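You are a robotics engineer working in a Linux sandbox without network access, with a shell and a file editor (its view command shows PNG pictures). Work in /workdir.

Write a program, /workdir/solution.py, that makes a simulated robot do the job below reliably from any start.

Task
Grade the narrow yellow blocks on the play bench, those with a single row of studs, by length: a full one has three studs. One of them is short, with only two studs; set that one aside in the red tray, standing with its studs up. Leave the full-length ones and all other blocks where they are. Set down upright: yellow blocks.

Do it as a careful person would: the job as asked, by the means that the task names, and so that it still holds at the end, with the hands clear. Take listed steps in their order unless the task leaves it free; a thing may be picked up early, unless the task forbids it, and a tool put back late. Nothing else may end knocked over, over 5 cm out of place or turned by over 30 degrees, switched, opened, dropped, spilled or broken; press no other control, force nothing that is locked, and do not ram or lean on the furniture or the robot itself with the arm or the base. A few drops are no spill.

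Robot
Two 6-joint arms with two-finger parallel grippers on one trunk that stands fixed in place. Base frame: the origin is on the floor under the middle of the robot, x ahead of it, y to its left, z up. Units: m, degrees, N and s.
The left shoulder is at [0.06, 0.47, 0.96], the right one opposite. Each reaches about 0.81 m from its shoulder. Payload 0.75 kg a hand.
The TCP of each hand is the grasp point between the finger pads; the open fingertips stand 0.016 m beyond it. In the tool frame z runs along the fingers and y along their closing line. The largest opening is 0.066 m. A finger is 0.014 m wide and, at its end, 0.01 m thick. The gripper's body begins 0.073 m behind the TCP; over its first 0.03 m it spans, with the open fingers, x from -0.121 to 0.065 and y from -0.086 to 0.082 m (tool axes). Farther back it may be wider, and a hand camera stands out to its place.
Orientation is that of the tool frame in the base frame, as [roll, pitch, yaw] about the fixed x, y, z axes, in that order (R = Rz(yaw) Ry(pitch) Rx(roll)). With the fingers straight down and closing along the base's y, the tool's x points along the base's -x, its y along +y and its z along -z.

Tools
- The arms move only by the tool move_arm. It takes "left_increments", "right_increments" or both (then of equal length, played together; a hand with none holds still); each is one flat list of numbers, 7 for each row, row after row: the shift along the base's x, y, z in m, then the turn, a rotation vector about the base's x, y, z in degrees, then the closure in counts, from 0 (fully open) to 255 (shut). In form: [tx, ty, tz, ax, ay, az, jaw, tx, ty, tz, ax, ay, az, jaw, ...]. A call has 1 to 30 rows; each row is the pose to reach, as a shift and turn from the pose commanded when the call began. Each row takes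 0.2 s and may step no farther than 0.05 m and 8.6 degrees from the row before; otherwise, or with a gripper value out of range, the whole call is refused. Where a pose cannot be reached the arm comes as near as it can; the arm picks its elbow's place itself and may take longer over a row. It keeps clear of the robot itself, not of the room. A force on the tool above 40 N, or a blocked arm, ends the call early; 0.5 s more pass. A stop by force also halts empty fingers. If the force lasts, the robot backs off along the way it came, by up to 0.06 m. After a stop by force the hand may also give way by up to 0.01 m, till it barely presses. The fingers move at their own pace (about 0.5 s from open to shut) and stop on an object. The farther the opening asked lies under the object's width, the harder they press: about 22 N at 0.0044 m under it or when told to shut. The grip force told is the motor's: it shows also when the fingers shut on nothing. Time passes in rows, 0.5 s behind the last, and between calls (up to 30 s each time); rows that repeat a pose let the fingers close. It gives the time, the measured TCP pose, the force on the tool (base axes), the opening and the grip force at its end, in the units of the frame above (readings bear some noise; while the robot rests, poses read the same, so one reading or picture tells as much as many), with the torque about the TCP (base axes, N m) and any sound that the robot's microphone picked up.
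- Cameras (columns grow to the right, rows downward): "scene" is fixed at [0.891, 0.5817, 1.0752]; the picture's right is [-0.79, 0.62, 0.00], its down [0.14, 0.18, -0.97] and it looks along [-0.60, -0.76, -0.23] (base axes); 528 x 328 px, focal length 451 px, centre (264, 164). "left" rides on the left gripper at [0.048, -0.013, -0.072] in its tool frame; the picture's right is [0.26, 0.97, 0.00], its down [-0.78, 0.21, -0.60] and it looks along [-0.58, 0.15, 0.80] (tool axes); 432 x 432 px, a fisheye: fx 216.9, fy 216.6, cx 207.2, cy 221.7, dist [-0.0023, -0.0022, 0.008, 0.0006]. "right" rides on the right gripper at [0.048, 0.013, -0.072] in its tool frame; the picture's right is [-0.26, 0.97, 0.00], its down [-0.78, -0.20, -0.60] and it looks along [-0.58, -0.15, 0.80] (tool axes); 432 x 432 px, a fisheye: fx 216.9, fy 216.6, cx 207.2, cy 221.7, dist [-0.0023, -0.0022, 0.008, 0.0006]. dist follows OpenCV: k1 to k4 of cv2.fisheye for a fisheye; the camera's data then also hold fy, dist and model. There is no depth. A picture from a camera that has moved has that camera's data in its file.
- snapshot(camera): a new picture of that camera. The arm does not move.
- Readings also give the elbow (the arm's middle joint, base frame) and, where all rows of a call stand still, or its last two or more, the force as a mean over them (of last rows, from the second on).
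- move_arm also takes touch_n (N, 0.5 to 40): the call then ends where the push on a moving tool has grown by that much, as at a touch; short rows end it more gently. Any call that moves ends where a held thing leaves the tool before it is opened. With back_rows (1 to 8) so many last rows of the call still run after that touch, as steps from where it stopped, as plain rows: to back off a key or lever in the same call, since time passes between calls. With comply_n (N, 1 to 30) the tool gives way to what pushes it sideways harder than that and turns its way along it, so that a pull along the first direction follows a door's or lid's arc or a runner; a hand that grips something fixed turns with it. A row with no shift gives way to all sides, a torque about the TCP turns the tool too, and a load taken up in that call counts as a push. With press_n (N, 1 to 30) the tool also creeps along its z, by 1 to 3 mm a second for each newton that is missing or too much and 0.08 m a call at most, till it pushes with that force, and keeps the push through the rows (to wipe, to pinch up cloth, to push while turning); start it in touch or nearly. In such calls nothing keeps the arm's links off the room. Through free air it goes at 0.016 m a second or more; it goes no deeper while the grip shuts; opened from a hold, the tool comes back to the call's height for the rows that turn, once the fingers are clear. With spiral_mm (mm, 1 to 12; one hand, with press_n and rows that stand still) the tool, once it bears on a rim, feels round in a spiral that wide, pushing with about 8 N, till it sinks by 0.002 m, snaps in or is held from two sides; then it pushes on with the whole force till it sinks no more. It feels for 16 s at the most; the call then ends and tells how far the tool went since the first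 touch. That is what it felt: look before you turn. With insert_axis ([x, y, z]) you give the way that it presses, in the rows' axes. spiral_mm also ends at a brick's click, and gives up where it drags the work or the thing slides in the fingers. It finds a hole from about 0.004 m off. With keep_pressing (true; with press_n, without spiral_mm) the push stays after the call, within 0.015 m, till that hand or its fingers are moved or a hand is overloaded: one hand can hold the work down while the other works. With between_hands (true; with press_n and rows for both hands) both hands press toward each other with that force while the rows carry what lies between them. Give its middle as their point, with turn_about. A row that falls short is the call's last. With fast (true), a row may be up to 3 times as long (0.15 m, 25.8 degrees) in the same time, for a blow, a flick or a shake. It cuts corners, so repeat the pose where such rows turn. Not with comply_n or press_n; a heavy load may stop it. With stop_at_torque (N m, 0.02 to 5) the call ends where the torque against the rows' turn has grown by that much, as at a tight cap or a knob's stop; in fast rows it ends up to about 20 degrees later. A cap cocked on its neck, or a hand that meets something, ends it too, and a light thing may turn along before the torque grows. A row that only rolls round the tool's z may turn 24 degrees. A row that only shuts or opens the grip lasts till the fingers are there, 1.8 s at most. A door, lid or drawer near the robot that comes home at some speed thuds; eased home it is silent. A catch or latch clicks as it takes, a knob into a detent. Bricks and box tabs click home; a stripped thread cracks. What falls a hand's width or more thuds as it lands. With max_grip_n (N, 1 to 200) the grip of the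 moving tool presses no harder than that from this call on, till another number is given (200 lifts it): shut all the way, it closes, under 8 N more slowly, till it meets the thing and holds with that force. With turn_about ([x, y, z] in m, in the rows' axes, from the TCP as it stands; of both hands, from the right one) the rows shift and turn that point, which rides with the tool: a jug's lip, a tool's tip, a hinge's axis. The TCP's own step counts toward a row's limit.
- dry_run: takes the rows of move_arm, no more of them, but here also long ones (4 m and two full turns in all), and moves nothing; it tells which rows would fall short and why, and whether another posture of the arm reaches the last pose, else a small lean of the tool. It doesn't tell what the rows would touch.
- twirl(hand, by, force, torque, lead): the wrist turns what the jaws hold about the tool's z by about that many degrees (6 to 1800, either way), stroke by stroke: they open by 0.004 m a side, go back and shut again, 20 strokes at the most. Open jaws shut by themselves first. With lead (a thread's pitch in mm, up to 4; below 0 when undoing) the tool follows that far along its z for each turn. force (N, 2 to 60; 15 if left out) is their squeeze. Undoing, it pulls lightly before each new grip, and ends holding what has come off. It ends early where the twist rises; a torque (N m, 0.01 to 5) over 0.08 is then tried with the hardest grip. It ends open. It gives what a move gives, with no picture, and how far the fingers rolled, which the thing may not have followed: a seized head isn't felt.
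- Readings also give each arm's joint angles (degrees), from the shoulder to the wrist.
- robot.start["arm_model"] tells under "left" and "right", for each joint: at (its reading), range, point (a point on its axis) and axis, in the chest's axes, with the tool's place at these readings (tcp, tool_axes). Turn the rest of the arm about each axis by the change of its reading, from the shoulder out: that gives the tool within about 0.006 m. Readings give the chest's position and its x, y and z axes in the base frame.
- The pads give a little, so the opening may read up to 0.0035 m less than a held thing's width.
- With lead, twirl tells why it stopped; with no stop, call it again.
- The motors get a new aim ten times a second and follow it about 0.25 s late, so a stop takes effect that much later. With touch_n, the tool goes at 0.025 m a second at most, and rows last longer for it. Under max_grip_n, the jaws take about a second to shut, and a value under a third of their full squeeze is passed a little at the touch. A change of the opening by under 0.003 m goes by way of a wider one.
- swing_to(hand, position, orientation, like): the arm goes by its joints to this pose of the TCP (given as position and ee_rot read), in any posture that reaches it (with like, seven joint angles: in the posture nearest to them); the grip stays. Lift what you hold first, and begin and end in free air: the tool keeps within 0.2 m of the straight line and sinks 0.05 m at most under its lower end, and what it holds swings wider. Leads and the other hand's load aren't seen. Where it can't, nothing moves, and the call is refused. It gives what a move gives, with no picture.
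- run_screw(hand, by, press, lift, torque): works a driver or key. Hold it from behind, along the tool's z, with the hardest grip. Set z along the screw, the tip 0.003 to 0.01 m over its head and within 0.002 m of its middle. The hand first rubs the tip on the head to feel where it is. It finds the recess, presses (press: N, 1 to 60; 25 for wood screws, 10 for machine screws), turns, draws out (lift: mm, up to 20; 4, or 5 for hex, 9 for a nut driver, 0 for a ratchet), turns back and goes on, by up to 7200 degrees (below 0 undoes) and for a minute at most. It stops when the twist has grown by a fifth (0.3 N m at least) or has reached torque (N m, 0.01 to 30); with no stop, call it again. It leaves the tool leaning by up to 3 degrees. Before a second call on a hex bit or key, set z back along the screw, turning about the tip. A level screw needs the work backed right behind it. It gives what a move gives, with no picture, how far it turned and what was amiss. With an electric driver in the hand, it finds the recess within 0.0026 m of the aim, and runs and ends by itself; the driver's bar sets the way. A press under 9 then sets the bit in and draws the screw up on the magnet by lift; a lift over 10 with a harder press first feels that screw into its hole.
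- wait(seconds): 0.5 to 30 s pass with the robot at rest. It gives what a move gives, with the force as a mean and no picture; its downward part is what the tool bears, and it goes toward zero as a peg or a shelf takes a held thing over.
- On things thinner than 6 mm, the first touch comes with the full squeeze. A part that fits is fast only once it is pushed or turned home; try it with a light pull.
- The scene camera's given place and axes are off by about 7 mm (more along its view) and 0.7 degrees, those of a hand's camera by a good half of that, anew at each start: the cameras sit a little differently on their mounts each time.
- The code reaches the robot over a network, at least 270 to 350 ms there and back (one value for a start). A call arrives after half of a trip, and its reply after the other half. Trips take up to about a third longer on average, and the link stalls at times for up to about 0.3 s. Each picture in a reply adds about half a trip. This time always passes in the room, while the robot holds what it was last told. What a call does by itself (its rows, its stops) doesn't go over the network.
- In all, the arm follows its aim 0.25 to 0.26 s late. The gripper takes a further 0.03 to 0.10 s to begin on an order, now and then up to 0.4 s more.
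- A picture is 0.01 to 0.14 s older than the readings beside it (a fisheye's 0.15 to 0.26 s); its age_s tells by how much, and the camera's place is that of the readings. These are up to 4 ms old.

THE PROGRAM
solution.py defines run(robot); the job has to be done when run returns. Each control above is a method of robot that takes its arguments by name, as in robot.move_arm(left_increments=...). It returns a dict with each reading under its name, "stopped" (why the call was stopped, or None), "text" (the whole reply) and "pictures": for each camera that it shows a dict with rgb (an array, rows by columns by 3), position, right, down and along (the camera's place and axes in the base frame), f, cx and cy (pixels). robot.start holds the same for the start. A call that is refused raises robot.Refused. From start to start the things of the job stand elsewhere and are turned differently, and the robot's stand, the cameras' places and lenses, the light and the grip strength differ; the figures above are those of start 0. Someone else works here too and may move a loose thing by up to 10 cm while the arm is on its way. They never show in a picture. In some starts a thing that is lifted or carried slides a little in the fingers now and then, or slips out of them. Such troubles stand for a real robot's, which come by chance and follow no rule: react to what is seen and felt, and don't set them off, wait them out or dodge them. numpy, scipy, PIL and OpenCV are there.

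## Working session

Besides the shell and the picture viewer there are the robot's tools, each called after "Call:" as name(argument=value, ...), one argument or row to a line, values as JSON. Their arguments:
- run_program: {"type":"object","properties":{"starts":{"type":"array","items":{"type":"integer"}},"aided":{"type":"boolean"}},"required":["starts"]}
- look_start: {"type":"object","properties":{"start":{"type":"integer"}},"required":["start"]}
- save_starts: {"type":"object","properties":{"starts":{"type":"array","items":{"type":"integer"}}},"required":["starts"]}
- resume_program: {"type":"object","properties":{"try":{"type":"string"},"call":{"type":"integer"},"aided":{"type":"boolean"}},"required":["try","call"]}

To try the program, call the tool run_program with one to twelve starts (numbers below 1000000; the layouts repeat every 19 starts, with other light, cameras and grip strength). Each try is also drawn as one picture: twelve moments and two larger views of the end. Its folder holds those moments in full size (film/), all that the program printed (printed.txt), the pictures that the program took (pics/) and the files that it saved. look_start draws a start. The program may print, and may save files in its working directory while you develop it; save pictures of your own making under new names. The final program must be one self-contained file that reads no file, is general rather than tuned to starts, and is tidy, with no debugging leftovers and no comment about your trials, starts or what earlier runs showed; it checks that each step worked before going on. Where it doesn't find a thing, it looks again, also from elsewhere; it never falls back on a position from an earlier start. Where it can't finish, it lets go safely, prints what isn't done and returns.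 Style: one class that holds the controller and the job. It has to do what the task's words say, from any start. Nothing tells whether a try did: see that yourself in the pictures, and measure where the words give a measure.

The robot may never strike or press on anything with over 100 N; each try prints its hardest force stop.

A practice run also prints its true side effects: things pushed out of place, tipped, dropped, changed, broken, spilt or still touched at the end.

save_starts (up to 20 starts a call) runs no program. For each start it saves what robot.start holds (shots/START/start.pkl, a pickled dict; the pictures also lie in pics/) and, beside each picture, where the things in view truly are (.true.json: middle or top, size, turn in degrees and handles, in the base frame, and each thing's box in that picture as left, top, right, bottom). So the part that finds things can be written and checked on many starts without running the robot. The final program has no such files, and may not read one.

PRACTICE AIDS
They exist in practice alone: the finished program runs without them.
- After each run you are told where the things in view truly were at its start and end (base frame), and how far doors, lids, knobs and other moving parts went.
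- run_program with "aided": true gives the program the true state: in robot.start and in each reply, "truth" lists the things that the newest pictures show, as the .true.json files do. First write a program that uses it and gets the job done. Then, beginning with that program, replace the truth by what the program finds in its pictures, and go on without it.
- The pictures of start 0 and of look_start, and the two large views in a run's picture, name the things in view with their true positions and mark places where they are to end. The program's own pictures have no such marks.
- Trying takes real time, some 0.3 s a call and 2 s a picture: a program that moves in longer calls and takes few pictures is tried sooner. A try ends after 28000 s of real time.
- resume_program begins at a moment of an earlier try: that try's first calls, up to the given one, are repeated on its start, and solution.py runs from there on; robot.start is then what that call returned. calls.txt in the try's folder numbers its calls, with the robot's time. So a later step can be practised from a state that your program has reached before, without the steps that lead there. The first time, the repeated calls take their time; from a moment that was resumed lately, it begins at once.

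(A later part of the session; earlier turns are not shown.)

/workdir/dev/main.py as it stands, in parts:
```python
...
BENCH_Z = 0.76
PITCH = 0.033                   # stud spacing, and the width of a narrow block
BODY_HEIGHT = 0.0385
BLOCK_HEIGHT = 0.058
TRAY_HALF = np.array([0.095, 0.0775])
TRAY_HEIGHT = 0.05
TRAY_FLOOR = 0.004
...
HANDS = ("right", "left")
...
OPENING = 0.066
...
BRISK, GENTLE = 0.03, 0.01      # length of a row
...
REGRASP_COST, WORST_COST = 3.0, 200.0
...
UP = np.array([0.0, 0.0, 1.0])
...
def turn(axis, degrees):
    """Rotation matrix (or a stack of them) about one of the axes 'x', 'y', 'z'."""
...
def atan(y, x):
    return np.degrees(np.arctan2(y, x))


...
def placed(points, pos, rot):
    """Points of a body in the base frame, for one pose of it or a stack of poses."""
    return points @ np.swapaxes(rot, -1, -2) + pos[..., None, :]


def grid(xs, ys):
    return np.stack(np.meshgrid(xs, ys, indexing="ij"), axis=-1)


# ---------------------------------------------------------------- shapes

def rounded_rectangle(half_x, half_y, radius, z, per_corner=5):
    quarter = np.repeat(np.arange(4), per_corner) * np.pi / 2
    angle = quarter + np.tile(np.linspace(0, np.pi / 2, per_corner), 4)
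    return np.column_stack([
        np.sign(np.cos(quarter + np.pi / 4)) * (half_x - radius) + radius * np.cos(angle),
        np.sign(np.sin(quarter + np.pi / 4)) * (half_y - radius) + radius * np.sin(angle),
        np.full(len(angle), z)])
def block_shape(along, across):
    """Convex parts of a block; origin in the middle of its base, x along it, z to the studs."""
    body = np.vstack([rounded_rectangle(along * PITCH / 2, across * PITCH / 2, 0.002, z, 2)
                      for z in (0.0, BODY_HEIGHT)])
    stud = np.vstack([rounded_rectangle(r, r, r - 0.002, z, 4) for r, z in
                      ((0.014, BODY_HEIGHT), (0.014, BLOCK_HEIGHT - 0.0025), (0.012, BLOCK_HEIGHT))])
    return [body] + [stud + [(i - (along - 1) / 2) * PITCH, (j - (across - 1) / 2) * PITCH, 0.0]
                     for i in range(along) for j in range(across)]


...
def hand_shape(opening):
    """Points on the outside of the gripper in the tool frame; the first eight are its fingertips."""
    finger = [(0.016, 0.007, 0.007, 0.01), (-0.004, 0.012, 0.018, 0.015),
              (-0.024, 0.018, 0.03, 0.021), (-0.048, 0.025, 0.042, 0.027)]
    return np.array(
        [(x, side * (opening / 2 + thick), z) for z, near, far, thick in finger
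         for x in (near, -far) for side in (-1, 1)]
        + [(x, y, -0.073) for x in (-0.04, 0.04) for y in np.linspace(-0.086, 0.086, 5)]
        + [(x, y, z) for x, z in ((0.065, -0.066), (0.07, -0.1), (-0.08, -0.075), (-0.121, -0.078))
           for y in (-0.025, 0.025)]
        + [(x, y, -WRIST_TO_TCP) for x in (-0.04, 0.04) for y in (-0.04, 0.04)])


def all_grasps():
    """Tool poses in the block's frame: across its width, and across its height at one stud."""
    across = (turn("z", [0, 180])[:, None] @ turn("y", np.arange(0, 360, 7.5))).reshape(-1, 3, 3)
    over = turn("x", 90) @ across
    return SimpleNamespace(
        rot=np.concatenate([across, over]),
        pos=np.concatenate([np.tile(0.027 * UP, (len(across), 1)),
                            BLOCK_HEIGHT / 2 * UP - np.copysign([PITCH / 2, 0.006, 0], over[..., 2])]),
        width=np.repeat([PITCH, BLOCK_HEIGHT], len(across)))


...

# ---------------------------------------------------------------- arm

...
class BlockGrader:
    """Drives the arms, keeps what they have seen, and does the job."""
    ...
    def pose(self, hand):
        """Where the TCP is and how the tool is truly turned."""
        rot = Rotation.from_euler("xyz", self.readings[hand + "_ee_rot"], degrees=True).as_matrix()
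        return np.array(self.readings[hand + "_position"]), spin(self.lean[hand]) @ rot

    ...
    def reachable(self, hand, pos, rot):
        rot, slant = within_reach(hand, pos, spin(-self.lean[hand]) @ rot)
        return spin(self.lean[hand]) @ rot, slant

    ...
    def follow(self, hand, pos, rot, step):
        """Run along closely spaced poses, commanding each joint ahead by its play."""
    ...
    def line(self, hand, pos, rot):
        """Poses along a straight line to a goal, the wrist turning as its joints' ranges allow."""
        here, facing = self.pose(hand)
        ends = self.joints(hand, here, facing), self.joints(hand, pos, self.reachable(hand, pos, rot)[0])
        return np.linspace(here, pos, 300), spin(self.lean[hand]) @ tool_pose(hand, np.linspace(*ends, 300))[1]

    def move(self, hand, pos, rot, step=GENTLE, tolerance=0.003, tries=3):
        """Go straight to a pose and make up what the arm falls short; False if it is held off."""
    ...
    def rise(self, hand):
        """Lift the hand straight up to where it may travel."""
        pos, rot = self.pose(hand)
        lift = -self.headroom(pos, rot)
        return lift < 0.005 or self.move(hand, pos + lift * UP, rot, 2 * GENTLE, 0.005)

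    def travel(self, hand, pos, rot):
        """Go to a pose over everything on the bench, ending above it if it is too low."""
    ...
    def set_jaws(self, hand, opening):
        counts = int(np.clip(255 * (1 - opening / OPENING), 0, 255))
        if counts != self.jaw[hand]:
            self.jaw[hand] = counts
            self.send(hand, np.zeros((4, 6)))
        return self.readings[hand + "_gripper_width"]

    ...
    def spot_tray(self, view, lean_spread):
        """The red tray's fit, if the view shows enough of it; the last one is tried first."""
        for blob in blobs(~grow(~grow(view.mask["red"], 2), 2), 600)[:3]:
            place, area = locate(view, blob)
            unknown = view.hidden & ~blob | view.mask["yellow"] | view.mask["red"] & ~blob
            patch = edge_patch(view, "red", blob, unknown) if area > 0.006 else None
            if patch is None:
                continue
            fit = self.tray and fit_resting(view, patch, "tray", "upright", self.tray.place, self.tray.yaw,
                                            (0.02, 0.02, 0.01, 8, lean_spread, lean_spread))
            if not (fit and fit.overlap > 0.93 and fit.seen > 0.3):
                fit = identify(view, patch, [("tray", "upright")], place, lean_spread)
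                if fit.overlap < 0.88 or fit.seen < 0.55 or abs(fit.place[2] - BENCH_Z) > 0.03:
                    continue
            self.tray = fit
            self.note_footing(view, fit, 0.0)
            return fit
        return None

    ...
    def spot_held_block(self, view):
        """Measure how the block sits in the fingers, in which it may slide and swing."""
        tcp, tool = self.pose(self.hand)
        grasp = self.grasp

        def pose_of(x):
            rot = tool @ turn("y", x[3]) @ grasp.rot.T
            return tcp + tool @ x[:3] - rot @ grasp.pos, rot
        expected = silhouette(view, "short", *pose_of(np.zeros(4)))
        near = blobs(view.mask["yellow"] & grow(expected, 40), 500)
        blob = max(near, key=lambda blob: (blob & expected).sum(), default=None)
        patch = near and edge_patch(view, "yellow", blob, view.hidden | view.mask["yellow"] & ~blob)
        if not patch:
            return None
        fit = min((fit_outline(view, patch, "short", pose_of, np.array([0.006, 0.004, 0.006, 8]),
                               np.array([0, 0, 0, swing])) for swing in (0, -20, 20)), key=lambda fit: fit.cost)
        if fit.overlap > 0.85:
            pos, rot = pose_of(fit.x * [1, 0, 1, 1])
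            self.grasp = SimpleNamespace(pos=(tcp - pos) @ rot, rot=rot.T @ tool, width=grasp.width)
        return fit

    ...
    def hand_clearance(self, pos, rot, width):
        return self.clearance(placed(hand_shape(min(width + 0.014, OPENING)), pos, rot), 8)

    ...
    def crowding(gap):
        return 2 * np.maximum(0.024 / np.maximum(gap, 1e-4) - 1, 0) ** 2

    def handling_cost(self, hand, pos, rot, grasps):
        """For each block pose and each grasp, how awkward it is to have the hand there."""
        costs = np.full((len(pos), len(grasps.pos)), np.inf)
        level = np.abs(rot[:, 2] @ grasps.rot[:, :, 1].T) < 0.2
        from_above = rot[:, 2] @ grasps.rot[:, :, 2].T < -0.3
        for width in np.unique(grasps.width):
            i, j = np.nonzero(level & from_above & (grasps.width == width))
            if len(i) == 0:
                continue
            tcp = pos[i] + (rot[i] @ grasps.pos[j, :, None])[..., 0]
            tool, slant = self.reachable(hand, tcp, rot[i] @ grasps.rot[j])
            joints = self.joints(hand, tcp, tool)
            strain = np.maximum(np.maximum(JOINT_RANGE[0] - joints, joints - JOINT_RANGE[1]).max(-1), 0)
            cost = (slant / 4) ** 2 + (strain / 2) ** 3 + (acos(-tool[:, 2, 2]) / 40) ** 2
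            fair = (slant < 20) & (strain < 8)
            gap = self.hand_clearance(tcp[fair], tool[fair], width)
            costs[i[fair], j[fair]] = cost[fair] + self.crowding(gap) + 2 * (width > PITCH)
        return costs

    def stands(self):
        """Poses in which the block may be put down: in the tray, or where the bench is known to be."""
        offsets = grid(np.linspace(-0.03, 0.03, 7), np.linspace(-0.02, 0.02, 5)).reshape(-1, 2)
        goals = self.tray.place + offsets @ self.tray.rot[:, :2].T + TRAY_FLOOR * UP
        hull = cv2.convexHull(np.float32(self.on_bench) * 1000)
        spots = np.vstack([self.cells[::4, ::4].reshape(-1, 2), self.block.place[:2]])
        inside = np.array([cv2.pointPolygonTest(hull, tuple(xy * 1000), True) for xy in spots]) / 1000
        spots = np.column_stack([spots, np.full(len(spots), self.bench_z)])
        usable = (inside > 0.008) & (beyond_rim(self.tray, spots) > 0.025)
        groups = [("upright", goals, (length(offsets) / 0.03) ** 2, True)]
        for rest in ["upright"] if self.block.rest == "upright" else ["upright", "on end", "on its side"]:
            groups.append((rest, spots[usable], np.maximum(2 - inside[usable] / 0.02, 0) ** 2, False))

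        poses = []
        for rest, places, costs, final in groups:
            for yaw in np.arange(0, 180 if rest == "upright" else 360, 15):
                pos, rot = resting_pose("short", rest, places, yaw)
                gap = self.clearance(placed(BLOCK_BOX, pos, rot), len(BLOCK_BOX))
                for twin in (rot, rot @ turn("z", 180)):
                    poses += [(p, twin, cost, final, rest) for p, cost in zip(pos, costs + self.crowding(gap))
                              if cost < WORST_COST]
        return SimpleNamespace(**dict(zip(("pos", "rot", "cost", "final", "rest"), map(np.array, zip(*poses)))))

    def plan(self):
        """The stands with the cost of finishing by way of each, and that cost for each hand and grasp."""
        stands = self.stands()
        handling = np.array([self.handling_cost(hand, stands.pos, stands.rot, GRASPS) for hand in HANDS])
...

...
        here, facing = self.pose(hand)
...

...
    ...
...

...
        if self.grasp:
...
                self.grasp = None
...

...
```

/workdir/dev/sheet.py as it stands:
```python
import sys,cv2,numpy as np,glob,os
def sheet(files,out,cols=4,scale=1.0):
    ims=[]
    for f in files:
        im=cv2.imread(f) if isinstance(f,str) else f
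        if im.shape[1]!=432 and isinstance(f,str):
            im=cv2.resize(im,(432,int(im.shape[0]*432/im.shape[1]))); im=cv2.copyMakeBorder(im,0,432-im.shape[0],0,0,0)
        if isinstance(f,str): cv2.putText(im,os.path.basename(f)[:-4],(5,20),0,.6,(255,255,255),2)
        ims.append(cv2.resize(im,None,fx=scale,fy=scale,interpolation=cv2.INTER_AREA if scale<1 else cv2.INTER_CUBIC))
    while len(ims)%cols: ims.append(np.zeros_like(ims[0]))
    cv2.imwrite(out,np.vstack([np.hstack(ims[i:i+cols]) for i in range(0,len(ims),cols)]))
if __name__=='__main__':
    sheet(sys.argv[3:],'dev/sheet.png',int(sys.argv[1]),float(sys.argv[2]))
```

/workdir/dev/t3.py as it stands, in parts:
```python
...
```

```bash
        stands.total = np.where(stands.final, stands.cost, np.inf)
        for _ in range(5):
            onward = (handling + stands.total[:, None]).min(1)
            regrasp = REGRASP_COST + (handling + onward[:, None]).min((0, 2))
            stands.total = stands.cost + np.where(stands.final, 0, regrasp)
        return stands, onward

    def detour(self, hand, pos, rot):
        """A small cost for leaving the present pose, which keeps a plan steady between looks."""
        here, facing = self.pose(hand)
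        return (hand != self.hand) + np.minimum(angle_between(rot, facing) / 40, 1.5) + np.minimum(
            length((pos - here)[..., :2]) / 0.03, 1.0)

    def choose_grasp(self):
        """Hand and grasp with which to take the block from where it is; None if there is none."""
        onward = self.plan()[1]
        pos, rot = placed(GRASPS.pos, self.block.pos, self.block.rot), self.block.rot @ GRASPS.rot
        costs = onward + [self.handling_cost(hand, self.block.pos[None], self.block.rot[None], GRASPS)[0]
                          + self.detour(hand, pos, rot) for hand in HANDS]
        h, g = np.unravel_index(np.argmin(costs), costs.shape)
        if costs[h, g] > WORST_COST:
            return None
        return SimpleNamespace(hand=HANDS[h], pos=pos[g], rot=self.reachable(HANDS[h], pos[g], rot[g])[0],
                               width=GRASPS.width[g], index=g, cost=costs[h, g])

    def choose_stand(self):
        """Where the tool is to be when it lets go of the block; None if it can do so nowhere."""
        stands = self.plan()[0]
        held = SimpleNamespace(**{name: np.array([value]) for name, value in vars(self.grasp).items()})
        pos, rot = stands.pos + stands.rot @ self.grasp.pos, stands.rot @ self.grasp.rot
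        costs = (self.handling_cost(self.hand, stands.pos, stands.rot, held)[:, 0] + self.detour(self.hand, pos, rot)
                 + np.minimum(stands.total, stands.cost + WORST_COST))
        s = np.argmin(costs)
        if costs[s] > 2 * WORST_COST:
            return None
        return SimpleNamespace(pos=pos[s], rot=self.reachable(self.hand, pos[s], rot[s])[0],
                               final=stands.final[s], rest=stands.rest[s], cost=costs[s])

    # ------------------------------------------------------------ handling

    def is_over(self, target, distance, degrees):
        pos, rot = self.pose(self.hand)
        return length((pos - target.pos)[:2]) < distance and angle_between(rot, target.rot) < degrees

    def room_to_open(self, pos, rot, width):
        """An opening that shares the room between the block and whatever stands next to it."""
        return min(width + 0.014 + max(self.hand_clearance(pos, rot, width) - 0.007, 0), OPENING)

    def holds(self):
        """Whether the block is still in the fingers; if not, it is expected below them."""
        if self.grasp:
            self.block.place = np.append(self.pose(self.hand)[0][:2], self.bench_z)
            if self.readings[self.hand + "_gripper_width"] < 0.015:
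                self.grasp = None
        return self.grasp is not None

    def pick_up(self):
        """Close in on the block, looking anew at each step, then grip it. None: it is out of reach."""
        close = False
        for _ in range(8):
            target = self.choose_grasp()
            if target is None:
                return None
            over = target.hand == self.hand and self.is_over(target, 0.02, 12)
            if close and over and self.is_over(target, 0.008, 7):
                break
            close = over
            if close:
                arrived = self.move(self.hand, target.pos + NEAR * UP, target.rot)
            else:
                arrived = self.use(target.hand) and self.travel(self.hand, target.pos + HOVER * UP, target.rot)
            if not (arrived and self.look().block):
                return False
        else:
            return False

        hand = self.hand
        self.set_jaws(hand, self.room_to_open(target.pos, target.rot, target.width))
        if not self.move(hand, target.pos, target.rot, tries=2):
            return False
        if not -0.006 < self.set_jaws(hand, 0.0) - target.width < 0.004:
            self.set_jaws(hand, self.room_to_open(target.pos, target.rot, target.width))
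            return False
        self.grasp = SimpleNamespace(pos=GRASPS.pos[target.index], rot=GRASPS.rot[target.index], width=target.width)
        self.rise(hand)
        return self.holds()

    def lower(self, target):
        """Lower the block till something bears it; False unless that is at the expected height."""
        hand = self.hand
        if not self.move(hand, target.pos + 0.016 * UP, target.rot, tries=2):
            return False
        shortfall = 0.0
        for _ in range(14):
            before = self.pose(hand)[0]
            goal = np.append(target.pos[:2], before[2] - 0.004)
            if not self.follow(hand, *self.line(hand, before - 0.004 * UP, self.pose(hand)[1]), GENTLE):
                return False
            shortfall = max(shortfall + self.pose(hand)[0][2] - goal[2] - 0.001, 0)
            if shortfall > 0.005:
                self.send(hand, np.array([[0, 0, shortfall, 0, 0, 0]]))
                return True
        return False

    def let_go(self):
        width, self.grasp = self.grasp.width, None
        self.set_jaws(self.hand, self.room_to_open(*self.pose(self.hand), width))
        self.rise(self.hand)

    def put_down(self):
        """Carry the block to its next stand, looking anew on the way, and leave it there."""
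        for _ in range(10):
            seen = self.look()
            target = self.holds() and self.choose_stand()
            if not target:
                return
            if self.is_over(target, 0.012, 8) and (seen.tray or not target.final):
                lowered = self.lower(target)
                if self.holds() and lowered:
                    self.block.rest = target.rest
                    self.let_go()
                    return
                self.rise(self.hand)
            else:
                self.travel(self.hand, target.pos, target.rot)
            if not self.holds():
                return

    # ------------------------------------------------------------ the whole

    def work(self):
        """Do the job; returns what is left undone, or None."""
        scene = self.readings["pictures"]["scene"]
        view = make_view(scene, np.array(scene["position"]), np.zeros(3))
        self.spot_tray(view, 0.7)
        for fit in self.yellow_fits(view, 0.7):
            self.add_hint(fit)
        for hand in HANDS:
            self.study(hand, self.robot.start["pictures"][hand])

        out_of_reach = 0
        for _ in range(MOST_ROUNDS):
            if not (self.tray or self.search("tray")):
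                return "the red tray was not found"
            if not self.search("block"):
                return "the short yellow block was not found"
            if self.block.rest == "upright" and self.in_tray():
                return None
            picked = self.pick_up()
            out_of_reach += picked is None
            if out_of_reach > 2:
                return "there is no safe way to take the short yellow block to the tray"
            if picked:
                self.put_down()
            if self.grasp:
                return "no safe place was found to set the short yellow block down"
        return "the short yellow block would not stay in the fingers or upright"

    def run(self):
        undone = self.work()
        for hand in HANDS:
            self.park(hand)
        if undone:
            print(f"Not done: the short yellow block does not stand in the red tray, as {undone}.")
        else:
            print("Done: the short yellow block stands upright in the red tray.")


def run(robot):
    BlockGrader(robot).run()
E
cat > dev/t3.py <<'E'
# planner on true layouts
import sys,time,pickle,json; sys.path.insert(0,'/workdir/dev')
from main import *
np.set_printoptions(suppress=True,linewidth=180,precision=3)
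def fit(kind,rest,xy,yaw):
    f=SimpleNamespace(kind=kind,rest=rest,place=np.array([*xy,.76]),yaw=yaw); f.pos,f.rot=resting_pose(kind,rest,f.place,yaw); return f
def setup(s):
    st=pickle.load(open(f'shots/{s}/start.pkl','rb')); T=json.load(open(f'shots/{s}/pics/000_scene.true.json'))['things']
    j=BlockGrader(SimpleNamespace(start=st))
    j.block=fit('short','upright',T[0]['centre'][:2],T[0]['yaw']); j.tray=fit('tray','upright',T[1]['top'][:2],T[1]['yaw'])
    v=SimpleNamespace(position=np.array([9,9,9.]))
    j.note_footing(v,j.block,0); j.note_footing(v,j.tray,0)
    return j
def rollout(j):
    out=[]
    for k in range(6):
        t=j.choose_grasp()
        if t is None: return out+['NONE'],999
        if k==0:c=t.cost
        j.hand=t.hand; j.grasp=SimpleNamespace(pos=GRASPS.pos[t.index],rot=GRASPS.rot[t.index],width=t.width)
        s=j.choose_stand()
        rot0=j.block.rot@j.grasp.rot
        d=lambda t:'tilt%+3.0f roll%2.0f gap%2.0f'%(np.degrees(np.arcsin(-t.rot[2,0])),abs(np.degrees(np.arcsin(t.rot[2,1]))),1000*j.hand_clearance(t.pos,t.rot,j.grasp.width))
        out.append('%s%s %s -> %s %s %s'%(t.hand[0],'B'*(t.width>.04),d(t),'TRAY' if s.final else s.rest[:7],s.pos[:2].round(2),d(s)))
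        if s.final: return out,c
        rot=s.rot@j.grasp.rot.T; pos=s.pos-rot@j.grasp.pos
        st=j.stands(); cand=np.flatnonzero(st.rest==s.rest); i=cand[np.argmin(angle_between(st.rot[cand],rot)/200+length(st.pos[cand]-pos))]
        j.block=SimpleNamespace(kind='short',rest=s.rest,pos=st.pos[i],rot=st.rot[i],place=np.r_[s.pos[:2],.76]); j.grasp=None
    return out+['LOOP'],999
if __name__=='__main__':
  for s in range(19):
    j=setup(s); t0=time.time(); o,c=rollout(j)
    print(s,'%.1f'%c,'%.1fs'%(time.time()-t0),' | '.join(o))
E
export OMP_NUM_THREADS=1; sed -i "s/'B'\*(t.width>.04)/'B'*int(t.width>.04)/" dev/t3.py; python3 dev/t3.py
```

```text
0 8.2 5.0s r tilt+30 roll 0 gap39 -> upright [0.5  0.01] tilt+31 roll 1 gap21 | l tilt+23 roll 0 gap18 -> TRAY [0.57 0.14] tilt+23 roll 0 gap19
1 3.0 2.7s r tilt+23 roll 0 gap42 -> TRAY [0.34 0.12] tilt+23 roll 0 gap17
2 3.4 2.5s r tilt+15 roll 0 gap45 -> TRAY [0.42 0.06] tilt+17 roll 0 gap18
3 5.7 4.5s r tilt -7 roll 0 gap47 -> upright [ 0.42 -0.03] tilt -7 roll 0 gap47 | l tilt+15 roll 1 gap45 -> TRAY [0.48 0.2 ] tilt+15 roll 0 gap22
4 4.7 1.9s l tilt+24 roll 2 gap40 -> TRAY [0.38 0.14] tilt+23 roll 0 gap17
5 5.7 5.2s r tilt -7 roll 0 gap47 -> upright [ 0.44 -0.03] tilt -7 roll 1 gap46 | l tilt+15 roll 0 gap37 -> TRAY [0.43 0.18] tilt+15 roll 0 gap23
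6 4.8 5.4s r tilt +0 roll 0 gap51 -> upright [ 0.38 -0.03] tilt +0 roll 0 gap21 | l tilt +7 roll 0 gap21 -> TRAY [0.39 0.15] tilt +7 roll 0 gap19
7 4.2 4.9s r tilt +0 roll 0 gap51 -> upright [ 0.42 -0.01] tilt +0 roll 0 gap51 | l tilt +8 roll 0 gap48 -> TRAY [0.46 0.2 ] tilt +7 roll 0 gap38
8 3.3 1.8s r tilt+15 roll 0 gap15 -> TRAY [0.4 0. ] tilt+15 roll 0 gap28
9 1.4 2.5s r tilt +7 roll 0 gap48 -> TRAY [0.32 0.06] tilt +7 roll 0 gap25
10 3.4 1.7s r tilt+15 roll 0 gap34 -> TRAY [0.37 0.09] tilt+16 roll 0 gap20
11 32.0 2.5s r tilt-20 roll 4 gap 6 -> upright [ 0.52 -0.02] tilt-20 roll 3 gap21 | r tilt+38 roll 0 gap18 -> TRAY [0.43 0.1 ] tilt+38 roll 0 gap13
12 3.6 2.1s l tilt -7 roll 0 gap40 -> TRAY [0.42 0.2 ] tilt -7 roll 0 gap20
13 4.3 2.9s l tilt+23 roll 0 gap40 -> TRAY [0.43 0.14] tilt+23 roll 0 gap17
14 5.6 5.1s r tilt +0 roll 0 gap51 -> upright [ 0.42 -0.03] tilt +0 roll 0 gap29 | l tilt+15 roll 1 gap31 -> TRAY [0.43 0.13] tilt+15 roll 0 gap21
15 1.3 2.0s r tilt +0 roll 0 gap23 -> TRAY [0.37 0.02] tilt +0 roll 0 gap17
16 5.8 4.7s r tilt +0 roll 0 gap51 -> upright [ 0.42 -0.03] tilt +0 roll 0 gap20 | l tilt+15 roll 1 gap22 -> TRAY [0.39 0.15] tilt+15 roll 0 gap20
17 5.8 5.3s r tilt +7 roll 0 gap48 -> upright [ 0.44 -0.01] tilt +8 roll 0 gap19 | l tilt +9 roll 1 gap18 -> TRAY [0.4  0.16] tilt +7 roll 0 gap20
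18 2.5 1.9s r tilt +0 roll 0 gap46 -> TRAY [ 0.39 -0.  ] tilt +0 roll 0 gap17
```

```bash
cd /workdir; cat > dev/hook.py <<'E'


# ======== development hook
import pickle, time, traceback, copy
_LOG=[]; _OUT=[]
def _p(*a): _OUT.append(' '.join(str(x) for x in a))
def _mm(v): return '['+' '.join('%.0f'%(1000*x) for x in v)+']'
def _dg(v): return '['+' '.join('%.1f'%x for x in v)+']'
class _Rec:
    def __init__(s,r): s.r=r; s.start=r.start; s.Refused=r.Refused; s.truth=r.start.get('truth'); s.n=0
    def move_arm(s,**k):
        o=s.r.move_arm(**k); s.n+=1
        h=[x for x in k if x.endswith('_increments')][0][:-11]
        _p('   #%d mv %s rows %d t=%.1f'%(s.n,h[0],len(k[h+'_increments'])//7,o['clock']),_mm(o[h+'_position']),'cmd',_mm(k[h+'_increments'][-7:-4]),'F',_dg(o[h+'_wrist_force']),'w %.4f'%o[h+'_gripper_width'],('STOPPED '+o['stopped']) if o['stopped'] else '',
           ' '.join(l for l in o['text'].split('\n') if not l.startswith(('left_','right_','clock','chest')))[:300])
        return o
    def snapshot(s,**k):
        o=s.r.snapshot(**k); s.n+=1; s.truth=o.get('truth'); return o
def _state(j): return copy.deepcopy({k:v for k,v in vars(j).items() if k not in ('robot','readings','cells')})|{'readings':{k:v for k,v in j.readings.items() if k not in('pictures','truth')}}
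def _wrap(name,show):
    f=getattr(BlockGrader,name)
    def g(j,*a,**k):
        if name=='study': _LOG.append((j.robot.n,a[0],a[1],_state(j),j.robot.truth))
        t=time.process_time(); o=f(j,*a,**k); s=show(j,a,o)
        if s is not None: _p(name,s,'(%.1fs)'%(time.process_time()-t) if time.process_time()-t>1.5 else '')
        return o
    setattr(BlockGrader,name,g)
def _tr(j,name):
    for t in j.robot.truth or []:
        if t['name']==name: return t
def _fit(j,f,name):
    if f is None: return 'none'
    s='%s %s yaw %.0f cost %.0f ov %.2f seen %.2f size %.0f lean%s'%(f.rest,_mm(f.place),f.yaw%180,f.cost,f.overlap,f.seen,f.size,_dg(f.lean[:2]))
    t=_tr(j,name)
    if t: s+=' ERR'+_mm(f.place[:2]-t['centre'][:2])+' %.0f tilt %s'%((f.yaw-t['yaw']+90)%180-90,t['tilt'])
    return s
def _tg(j,a,t):
    if t is None: return 'none'
    return ' '.join('%s=%s'%(k,v if k!='cost' else round(v,1)) for k,v in vars(t).items() if k not in('pos','rot'))+' '+_mm(t.pos)+' tilt %.0f roll %.0f yaw %.0f gap %.0f'%(np.degrees(np.arcsin(-t.rot[2,0])),np.degrees(np.arcsin(t.rot[2,1])),atan(-t.rot[0,1],t.rot[1,1]),1000*j.hand_clearance(t.pos,t.rot,PITCH))
_wrap('spot_tray',lambda j,a,o:_fit(j,o,'sorting tray'))
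_wrap('spot_block',lambda j,a,o:_fit(j,o,'two-stud block'))
_wrap('spot_held_block',lambda j,a,o:'none' if o is None else _mm(o.x[:3])+' swing %.1f cost %.0f ov %.2f seen %.2f'%(o.x[3],o.cost,o.overlap,o.seen))
_wrap('add_hint',lambda j,a,o:_fit(j,a[0],'two-stud block'))
_wrap('study',lambda j,a,o:'#%d %s lean %s bench %.3f'%(j.robot.n,a[0],_dg(j.lean[a[0]][:2]),j.bench_z))
_wrap('choose_grasp',_tg); _wrap('choose_stand',_tg)
for _n in ('pick_up','lower','search'): _wrap(_n,lambda j,a,o:'== %s'%o)
for _n in ('move','travel'): _wrap(_n,lambda j,a,o:None if o else 'FAILED to '+_mm(a[1]))
def run(robot):
    j=BlockGrader(_Rec(robot))
    try:
        if '_before' in globals(): _before(j)
        j.run()
    except Exception: _p(traceback.format_exc()); print(traceback.format_exc()[-600:])
    open('trace.txt','w').write('\n'.join(_OUT)+'\n'); pickle.dump(_LOG,open('log.pkl','wb'))
    print('calls',j.robot.n,'clock',j.readings['clock'],'picks',[l[11:16].strip() for l in _OUT if l.startswith('pick_up')],'lowers',[l[9:14].strip() for l in _OUT if l.startswith('lower')],'stops',sum('STOPPED' in l for l in _OUT))
E
cat dev/main.py dev/hook.py > solution.py; python3 -c "import solution"
```

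```text
(no output)
```

Call:
run_program(
  starts=[9],
  aided=true,
)

```text
start 9: the program ran to its end; ended at 89 s after 29 calls; force stops 0; side effects: none; picture: runs/004_start9/film.png
truly, at the start (base frame, m): two-stud block middle [0.346, -0.14, 0.789], turned 170.0 degrees; tray red top [0.319, 0.072, 0.764], turned -102.0 degrees; sorting tray middle [0.319, 0.072, 0.785], turned -102.0 degrees; three-stud block middle [0.405, -0.29, 0.789], turned -90.0 degrees; square block middle [0.591, -0.024, 0.789], turned -42.0 degrees; sorting tray middle [0.605, 0.19, 0.785], turned -91.0 degrees; eight-stud block middle [0.585, -0.157, 0.789], turned -102.0 degrees
truly, at the end (base frame, m): two-stud block middle [0.324, -0.073, 0.789], turned -179.0 degrees; tray red top [0.319, 0.072, 0.764], turned -102.0 degrees; three-stud block middle [0.376, -0.46, 0.776], turned -90.0 degrees; three-stud block middle [0.405, -0.29, 0.789], turned -90.0 degrees; square block middle [0.582, -0.516, 0.789], turned -42.0 degrees; two-stud block middle [0.593, -0.395, 0.776], turned -92.0 degrees; square block middle [0.577, -0.291, 0.789], turned -53.0 degrees; eight-stud block middle [0.583, -0.64, 0.789], turned -47.0 degrees
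Not done: the short yellow block does not stand in the red tray, as there is no safe way to take the short yellow block to the tray.
calls 29 clock 88.9 picks ['False', 'None', 'None', 'False', 'None'] lowers [] stops 0
```

```bash
cd /workdir; cat runs/004_start9/trace.txt | cut -c1-230; python3 dev/sheet.py 4 0.8 $(ls runs/004_start9/pics/*right.png | head -8)
```

```text
spot_tray upright [314 74 757] yaw 80 cost 26 ov 0.98 seen 0.85 size 66 lean[-0.7 -0.5] ERR[-5 2] 2 tilt 0 
add_hint upright [362 -118 754] yaw 170 cost 16 ov 0.97 seen 1.00 size 39 lean[0.2 -0.5] ERR[16 22] 0 tilt 0 
spot_tray upright [306 68 778] yaw 78 cost 17 ov 0.99 seen 1.00 size 96 lean[0.2 -1.1] ERR[-13 -4] -0 tilt 0 
add_hint upright [345 -150 748] yaw 171 cost 15 ov 0.89 seen 1.00 size 27 lean[-2.3 0.2] ERR[-1 -10] 1 tilt 0 
spot_block none (2.6s)
study #0 right lean [0.2 -1.1] bench 0.760 (2.8s)
spot_tray upright [319 76 775] yaw 82 cost 18 ov 0.99 seen 1.00 size 129 lean[-0.7 -2.0] ERR[0 4] 4 tilt 0 
add_hint upright [364 -156 760] yaw 176 cost 21 ov 0.88 seen 1.00 size 32 lean[-2.1 0.3] ERR[18 -16] 6 tilt 0 
spot_block none (2.1s)
study #0 left lean [-0.7 -2.0] bench 0.760 (2.4s)
   #1 mv l rows 13 t=9.6 [280 450 1066] cmd [-55 327 30] F [11.1 -1.9 3.8] w 0.0659  left joints allow a turn about the tool's z of: [180.0, -170.0]
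   #2 mv l rows 3 t=11.0 [280 450 1058] cmd [4 -1 -13] F [-0.1 2.4 6.7] w 0.0659  left joints allow a turn about the tool's z of: [180.0, -170.0]
   #3 mv r rows 10 t=13.8 [342 -153 909] cmd [78 -37 -176] F [1.8 1.8 6.3] w 0.0662  right joints allow a turn about the tool's z of: [170.0, -170.0]
spot_tray none 
spot_block upright [341 -143 760] yaw 169 cost 12 ov 0.93 seen 1.00 size 54 lean[-3.0 1.3] ERR[-5 -3] -1 tilt 0 (1.8s)
study #4 right lean [0.2 -1.1] bench 0.760 (1.9s)
search == True (2.0s)
choose_grasp hand=right width=0.033 index=23 cost=1.9 [341 -143 787] tilt 7 roll 0 yaw 169 gap 22 (1.8s)
   #5 mv r rows 22 t=23.2 [342 -144 876] cmd [2 12 -28] F [-13.1 -12.0 -1.1] w 0.0662  right joints allow a turn about the tool's z of: [300.0, -40.0]
spot_tray upright [238 69 766] yaw 49 cost 510 ov 0.91 seen 0.62 size 84 lean[-11.5 50.1] ERR[-81 -3] -29 tilt 0 
spot_block upright [339 -139 758] yaw 170 cost 20 ov 0.87 seen 1.00 size 63 lean[-1.0 0.3] ERR[-7 1] -0 tilt 0 (1.5s)
study #6 right lean [0.2 -1.1] bench 0.758 (2.0s)
choose_grasp hand=right width=0.033 index=23 cost=0.7 [339 -139 785] tilt 7 roll 0 yaw 170 gap 21 (2.0s)
   #7 mv r rows 6 t=29.6 [339 -140 841] cmd [-6 2 -39] F [4.4 3.3 6.3] w 0.0662  right joints allow a turn about the tool's z of: [300.0, -40.0]
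spot_tray none 
add_hint upright [320 -70 761] yaw 178 cost 104 ov 0.87 seen 0.54 size 65 lean[0.2 -0.5] ERR[-4 3] -3 tilt 0 
spot_block none (1.8s)
study #8 right lean [0.2 -1.1] bench 0.758 (2.7s)
pick_up == False (8.5s)
   #9 mv r rows 4 t=34.4 [339 -139 866] cmd [5 5 46] F [-1.0 0.2 -9.2] w 0.0662  right joints allow a turn about the tool's z of: [300.0, -40.0]
   #10 mv r rows 22 t=39.6 [338 -142 905] cmd [-3 -4 39] F [0.7 -1.2 -10.0] w 0.0662  right joints allow a turn about the tool's z of: [170.0, -170.0]
   #11 mv r rows 2 t=40.8 [342 -135 912] cmd [2 4 3] F [12.3 15.6 -0.5] w 0.0662  right joints allow a turn about the tool's z of: [170.0, -170.0]
   #12 mv r rows 2 t=42.0 [339 -139 910] cmd [-3 -5 -4] F [12.7 14.6 -2.1] w 0.0662  right joints allow a turn about the tool's z of: [170.0, -170.0]
spot_tray none 
add_hint upright [324 -76 760] yaw 180 cost 14 ov 0.93 seen 0.76 size 53 lean[-2.3 -0.4] ERR[-0 -3] -1 tilt 0 
spot_block none (4.1s)
study #13 right lean [0.2 -1.1] bench 0.758 (4.2s)
   #14 mv r rows 4 t=48.3 [324 -77 910] cmd [-16 66 -11] F [-9.4 -16.7 -2.2] w 0.0662  right joints allow a turn about the tool's z of: [170.0, -170.0]
spot_tray upright [320 65 768] yaw 78 cost 45 ov 0.97 seen 0.79 size 109 lean[-1.6 -2.4] ERR[1 -7] 0 tilt 0 
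spot_block upright [324 -76 760] yaw 1 cost 7 ov 0.93 seen 1.00 size 54 lean[-0.8 1.6] ERR[-0 -3] -0 tilt 0 
study #15 right lean [-1.5 -3.5] bench 0.760 (1.8s)
search == True (6.0s)
choose_grasp none 
pick_up == None 
   #16 mv r rows 2 t=52.3 [322 -75 910] cmd [0 0 -0] F [-8.8 -11.1 0.0] w 0.0662  right joints allow a turn about the tool's z of: [170.0, -170.0]
spot_tray upright [319 65 768] yaw 78 cost 53 ov 0.97 seen 0.76 size 111 lean[0.1 0.5] ERR[0 -7] -0 tilt 0 
spot_block upright [324 -76 761] yaw 1 cost 6 ov 0.93 seen 1.00 size 53 lean[-0.9 0.9] ERR[0 -3] -0 tilt 0 
study #17 right lean [-1.4 -2.9] bench 0.761 
search == True 
choose_grasp none 
pick_up == None 
   #18 mv r rows 2 t=55.6 [324 -76 908] cmd [1 -4 3] F [6.9 10.5 3.2] w 0.0662  right joints allow a turn about the tool's z of: [170.0, -170.0]
spot_tray upright [318 66 770] yaw 78 cost 40 ov 0.97 seen 0.78 size 110 lean[0.8 0.4] ERR[-1 -6] 0 tilt 0 
spot_block upright [324 -76 760] yaw 1 cost 9 ov 0.93 seen 1.00 size 54 lean[-1.7 0.4] ERR[0 -3] -0 tilt 0 
study #19 right lean [-0.6 -2.5] bench 0.760 
search == True 
choose_grasp hand=right width=0.033 index=18 cost=105.4 [324 -76 787] tilt 45 roll 0 yaw 1 gap 3 
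   #20 mv r rows 15 t=62.2 [325 -77 875] cmd [-1 3 -23] F [5.6 15.8 -5.9] w 0.0662  right joints allow a turn about the tool's z of: [60.0, -280.0]
spot_tray upright [323 59 758] yaw 77 cost 36 ov 0.99 seen 0.50 size 136 lean[0.4 2.8] ERR[4 -13] -1 tilt 0 
spot_block upright [330 -83 756] yaw 179 cost 47 ov 0.92 seen 1.00 size 82 lean[0.8 1.5] ERR[6 -10] -2 tilt 0 (1.6s)
study #21 right lean [-0.6 -2.5] bench 0.756 (1.9s)
choose_grasp hand=right width=0.033 index=17 cost=107.7 [330 -83 783] tilt 53 roll 0 yaw -1 gap 3 
   #22 mv r rows 7 t=67.4 [330 -83 843] cmd [4 -9 -50] F [1.0 3.5 4.7] w 0.0662  right joints allow a turn about the tool's z of: [50.0, -140.0]
   #23 mv r rows 2 t=68.6 [330 -84 837] cmd [2 2 -3] F [-4.6 -9.5 4.9] w 0.0662  right joints allow a turn about the tool's z of: [50.0, -140.0]
spot_tray none 
spot_block none (5.4s)
study #24 right lean [-0.6 -2.5] bench 0.756 (5.9s)
pick_up == False (9.3s)
   #25 mv r rows 4 t=76.5 [330 -84 867] cmd [1 3 48] F [-0.1 -0.8 -9.2] w 0.0662  right joints allow a turn about the tool's z of: [50.0, -290.0]
   #26 mv r rows 16 t=80.5 [329 -82 902] cmd [-2 -3 36] F [9.3 12.6 -4.2] w 0.0662  right joints allow a turn about the tool's z of: [170.0, -170.0]
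spot_tray upright [320 65 767] yaw 78 cost 50 ov 0.97 seen 0.78 size 106 lean[-1.1 -0.6] ERR[1 -7] 0 tilt 0 
spot_block upright [326 -76 759] yaw 1 cost 11 ov 0.95 seen 1.00 size 56 lean[-1.0 0.5] ERR[2 -3] 0 tilt 0 
study #27 right lean [-1.7 -3.1] bench 0.759 (1.7s)
search == True (1.8s)
choose_grasp none 
pick_up == None 
   #28 mv r rows 15 t=87.3 [282 -448 1073] cmd [-50 -368 158] F [2.1 1.7 -8.9] w 0.0662  right joints allow a turn about the tool's z of: [170.0, -170.0]
   #29 mv r rows 4 t=88.9 [280 -449 1060] cmd [-0 -1 -24] F [0.8 0.8 7.1] w 0.0662  right joints allow a turn about the tool's z of: [170.0, -170.0]
```

View /workdir/dev/sheet.png

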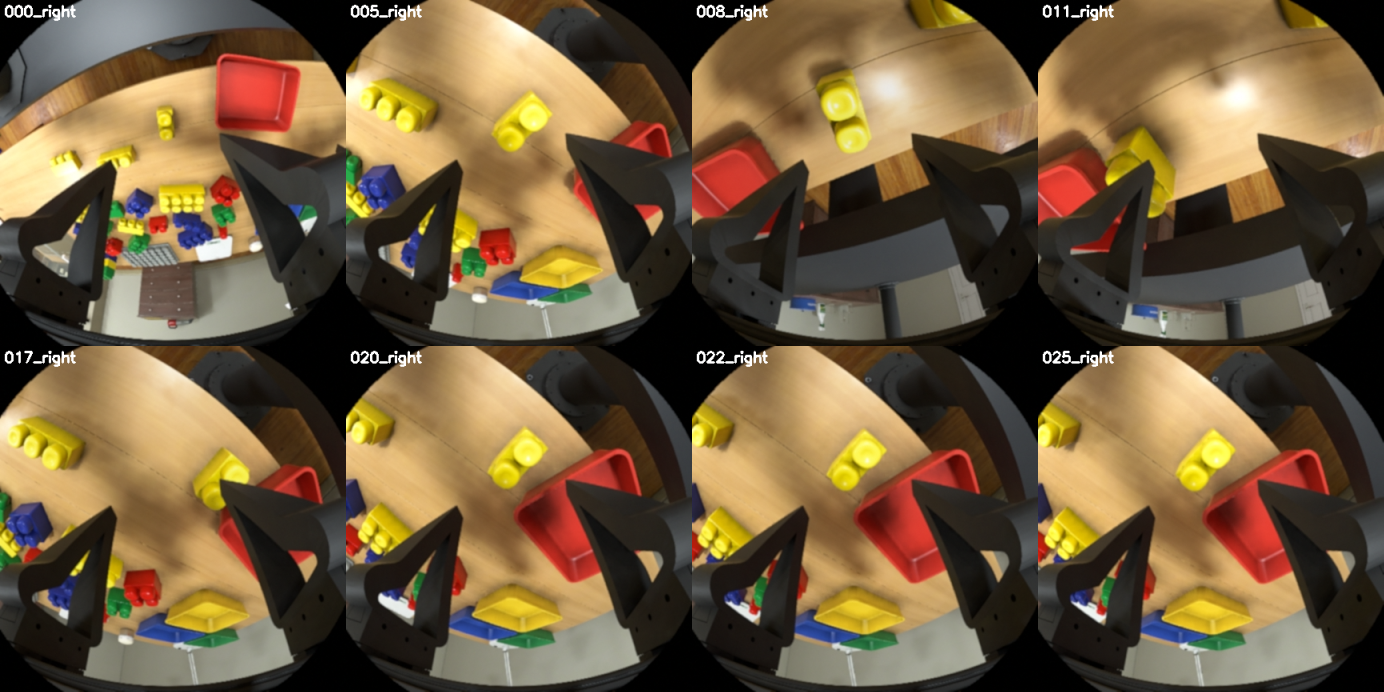

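```bash
cd /workdir; python3 - <<'E'
import re
s=open('dev/main.py').read()
a=s.index('def all_grasps():'); b=s.index('# ---------------------------------------------------------------- arm')
s=s[:a]+'''def grasp_table():
    """Tool poses in the block's frame, with the width gripped and a cost for the weaker holds."""
    def across(tilts):
        return (turn("z", [0, 180])[:, None] @ turn("y", 180 + tilts)).reshape(-1, 3, 3)
    all_round, from_above = across(np.arange(0, 360, 7.5)), across(np.arange(-45, 46, 7.5))
    table = [((0, 0, 0.027), rot, PITCH, 0.0) for rot in all_round]
    table += [(BLOCK_HEIGHT / 2 * UP - np.copysign([PITCH / 2, 0.006, 0], rot[:, 2]), rot, BLOCK_HEIGHT, 2.0)
              for rot in turn("x", 90) @ all_round]
    # Where there is little room beside the block: near an end, higher up, or by one stud.
    for x, z, width, cost in ((0.018, 0.029, PITCH, 3), (0, 0.037, PITCH, 3), (0.018, 0.037, PITCH, 6),
                              (0, 0.044, PITCH, 8), (PITCH / 2, 0.058, STUD_WIDTH, 20)):
        table += [((end, 0, z), rot, width, cost) for rot in from_above for end in {x, -x}]
    return records(table, "pos", "rot", "width", "cost")


GRASPS = grasp_table()


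'''+s[b:]
s=s.replace('''BLOCK_HEIGHT = 0.058
''','''BLOCK_HEIGHT = 0.058
STUD_WIDTH = 0.028
''')
s=s.replace('''def grid(xs, ys):
    return np.stack(np.meshgrid(xs, ys, indexing="ij"), axis=-1)
''','''def grid(xs, ys):
    return np.stack(np.meshgrid(xs, ys, indexing="ij"), axis=-1)


def records(rows, *names):
    """A table of rows as one array for each named column."""
    return SimpleNamespace(**{name: np.array(column) for name, column in zip(names, zip(*rows))})


def select(table, index):
    return SimpleNamespace(**{name: np.asarray(column)[index] for name, column in vars(table).items()})
''')
s=s.replace('''((0.014, BODY_HEIGHT), (0.014, BLOCK_HEIGHT - 0.0025), (0.012, BLOCK_HEIGHT))])''','''((STUD_WIDTH / 2, BODY_HEIGHT), (STUD_WIDTH / 2, BLOCK_HEIGHT - 0.0025),
                       (0.012, BLOCK_HEIGHT))])''')
s=s.replace('''    finger = [(0.016, 0.007, 0.007, 0.01), (-0.004, 0.012, 0.018, 0.015),
              (-0.024, 0.018, 0.03, 0.021), (-0.048, 0.025, 0.042, 0.027)]
''','''    finger = [(0.016, 0.007, 0.007, 0.01), (0.0, 0.012, 0.016, 0.013), (-0.012, 0.015, 0.023, 0.016),
              (-0.024, 0.018, 0.03, 0.02), (-0.048, 0.025, 0.042, 0.027)]
''')
s=s.replace('''            if not (fit and fit.overlap > 0.93 and fit.seen > 0.3):''','''            if not (fit and fit.overlap > 0.93 and fit.seen > 0.3 and fit.cost < 120):''')
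s=s.replace('''                if fit.overlap < 0.88 or fit.seen < 0.55 or abs(fit.place[2] - BENCH_Z) > 0.03:''','''                if fit.overlap < 0.9 or fit.seen < 0.55 or fit.cost > 200 or abs(fit.place[2] - BENCH_Z) > 0.03:''')
s=s.replace('''            self.grasp = SimpleNamespace(pos=(tcp - pos) @ rot, rot=rot.T @ tool, width=grasp.width)
''','''            grasp.pos, grasp.rot = (tcp - pos) @ rot, rot.T @ tool
''')
s=s.replace('min(width + 0.014, OPENING)','min(width + 0.01, OPENING)')
s=s.replace('min(width + 0.014 + max(self.hand_clearance(pos, rot, width) - 0.007, 0), OPENING)','min(width + 0.01 + max(self.hand_clearance(pos, rot, width) - 0.003, 0), OPENING)')
s=s.replace("self.crowding(gap) + 2 * (width > PITCH)","self.crowding(gap)")
s=s.replace('''        return SimpleNamespace(**dict(zip(("pos", "rot", "cost", "final", "rest"), map(np.array, zip(*poses)))))''','''        return records(poses, "pos", "rot", "cost", "final", "rest")''')
a=s.index('    def plan(self):'); b=s.index('    def detour(')
s=s[:a]+'''    def plan(self):
        """The stands, each with the least cost of finishing the job by way of it."""
        stands = self.stands()
        firm = select(GRASPS, GRASPS.cost < 3)
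        handling = np.array([self.handling_cost(hand, stands.pos, stands.rot, firm) for hand in HANDS])
        stands.total = np.where(stands.final, stands.cost, np.inf)
        for _ in range(5):
            onward = (handling + stands.total[:, None]).min(1) + firm.cost
            regrasp = REGRASP_COST + (handling + onward[:, None]).min((0, 2))
            stands.total = stands.cost + np.where(stands.final, 0, regrasp)
        return stands

'''+s[b:]
a=s.index('    def choose_grasp(self):'); b=s.index('    # ------------------------------------------------------------ handling')
s=s[:a]+'''    def choose_grasp(self):
        """Hand and tool pose with which to take the block from where it is; None if there is none."""
        stands, block = self.plan(), self.block
        pos, rot = placed(GRASPS.pos, block.pos, block.rot), block.rot @ GRASPS.rot
        costs = np.array([self.handling_cost(hand, block.pos[None], block.rot[None], GRASPS)[0]
                          + self.detour(hand, pos, rot) + GRASPS.cost for hand in HANDS])
        for hand, row in zip(HANDS, costs):
            likely = row < min(costs.min() + 25, WORST_COST)
            onward = self.handling_cost(hand, stands.pos, stands.rot, select(GRASPS, likely))
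            row[likely] += (onward + stands.total[:, None]).min(0)
            row[~likely] = np.inf
        h, g = np.unravel_index(np.argmin(costs), costs.shape)
        if costs[h, g] > WORST_COST:
            return None
        return SimpleNamespace(hand=HANDS[h], pos=pos[g], rot=self.reachable(HANDS[h], pos[g], rot[g])[0],
                               grasp=select(GRASPS, g), cost=costs[h, g])

    def choose_stand(self):
        """Where the tool is to be when it lets go of the block; None if it can do so nowhere."""
        stands = self.plan()
        pos, rot = stands.pos + stands.rot @ self.grasp.pos, stands.rot @ self.grasp.rot
        costs = (self.handling_cost(self.hand, stands.pos, stands.rot, select(self.grasp, None))[:, 0]
                 + self.detour(self.hand, pos, rot) + np.minimum(stands.total, stands.cost + WORST_COST))
        s = np.argmin(costs)
        if costs[s] > 2 * WORST_COST:
            return None
        return SimpleNamespace(pos=pos[s], rot=self.reachable(self.hand, pos[s], rot[s])[0],
                               final=stands.final[s], rest=stands.rest[s], cost=costs[s])

'''+s[b:]
s=s.replace('''        hand = self.hand
        self.set_jaws(hand, self.room_to_open(target.pos, target.rot, target.width))
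        if not self.move(hand, target.pos, target.rot, tries=2):
            return False
        if not -0.006 < self.set_jaws(hand, 0.0) - target.width < 0.004:
            self.set_jaws(hand, self.room_to_open(target.pos, target.rot, target.width))
            return False
        self.grasp = SimpleNamespace(pos=GRASPS.pos[target.index], rot=GRASPS.rot[target.index], width=target.width)
''','''        hand, opening = self.hand, self.room_to_open(target.pos, target.rot, target.grasp.width)
        self.set_jaws(hand, opening)
        if not self.move(hand, target.pos, target.rot, tries=2):
            return False
        if not -0.006 < self.set_jaws(hand, 0.0) - target.grasp.width < 0.006:
            self.set_jaws(hand, opening)
            return False
        self.grasp = target.grasp
''')
s=s.replace('''            before = self.pose(hand)[0]
            goal = np.append(target.pos[:2], before[2] - 0.004)
            if not self.follow(hand, *self.line(hand, before - 0.004 * UP, self.pose(hand)[1]), GENTLE):
                return False
''','''            pos, rot = self.pose(hand)
            goal = pos - 0.004 * UP
            if not self.follow(hand, *self.line(hand, goal, rot), GENTLE):
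                return False
''')
open('dev/main.py','w').write(s)
h=open('dev/hook.py').read()
h=h.replace("if k not in('pos','rot'))+","if k not in('pos','rot','grasp'))+(_mm(t.grasp.pos) if hasattr(t,'grasp') else '')+")
h=h.replace("if not l.startswith(('left_','right_','clock','chest'))","if not l.startswith(('left_','right_','clock','chest','left joints','right joints'))")
open('dev/hook.py','w').write(h)
t=open('dev/t3.py').read()
t=t.replace("j.grasp=SimpleNamespace(pos=GRASPS.pos[t.index],rot=GRASPS.rot[t.index],width=t.width)","j.grasp=t.grasp").replace("'B'*int(t.width>.04)","(t.grasp.pos*1000).round().astype(int)")
open('dev/t3.py','w').write(t)
E
export OMP_NUM_THREADS=1; python3 dev/t3.py | sed -n '1p;5p;9p;12p'; cat dev/main.py dev/hook.py > solution.py
```

```text
0 7.9 9.6s r[ 0  0 27] tilt-30 roll 0 gap26 -> upright [0.5  0.01] tilt-31 roll 1 gap23 | l[ 0  0 27] tilt+23 roll 0 gap20 -> TRAY [0.56 0.14] tilt+23 roll 0 gap17
4 4.7 6.6s l[ 0  0 27] tilt+24 roll 2 gap31 -> TRAY [0.38 0.14] tilt+23 roll 0 gap17
8 2.8 2.6s r[ 0  0 27] tilt+15 roll 0 gap17 -> TRAY [0.4 0. ] tilt+15 roll 0 gap28
11 12.5 1.7s r[-18   0  29] tilt+30 roll 0 gap10 -> TRAY [0.43 0.09] tilt+30 roll 0 gap12
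```

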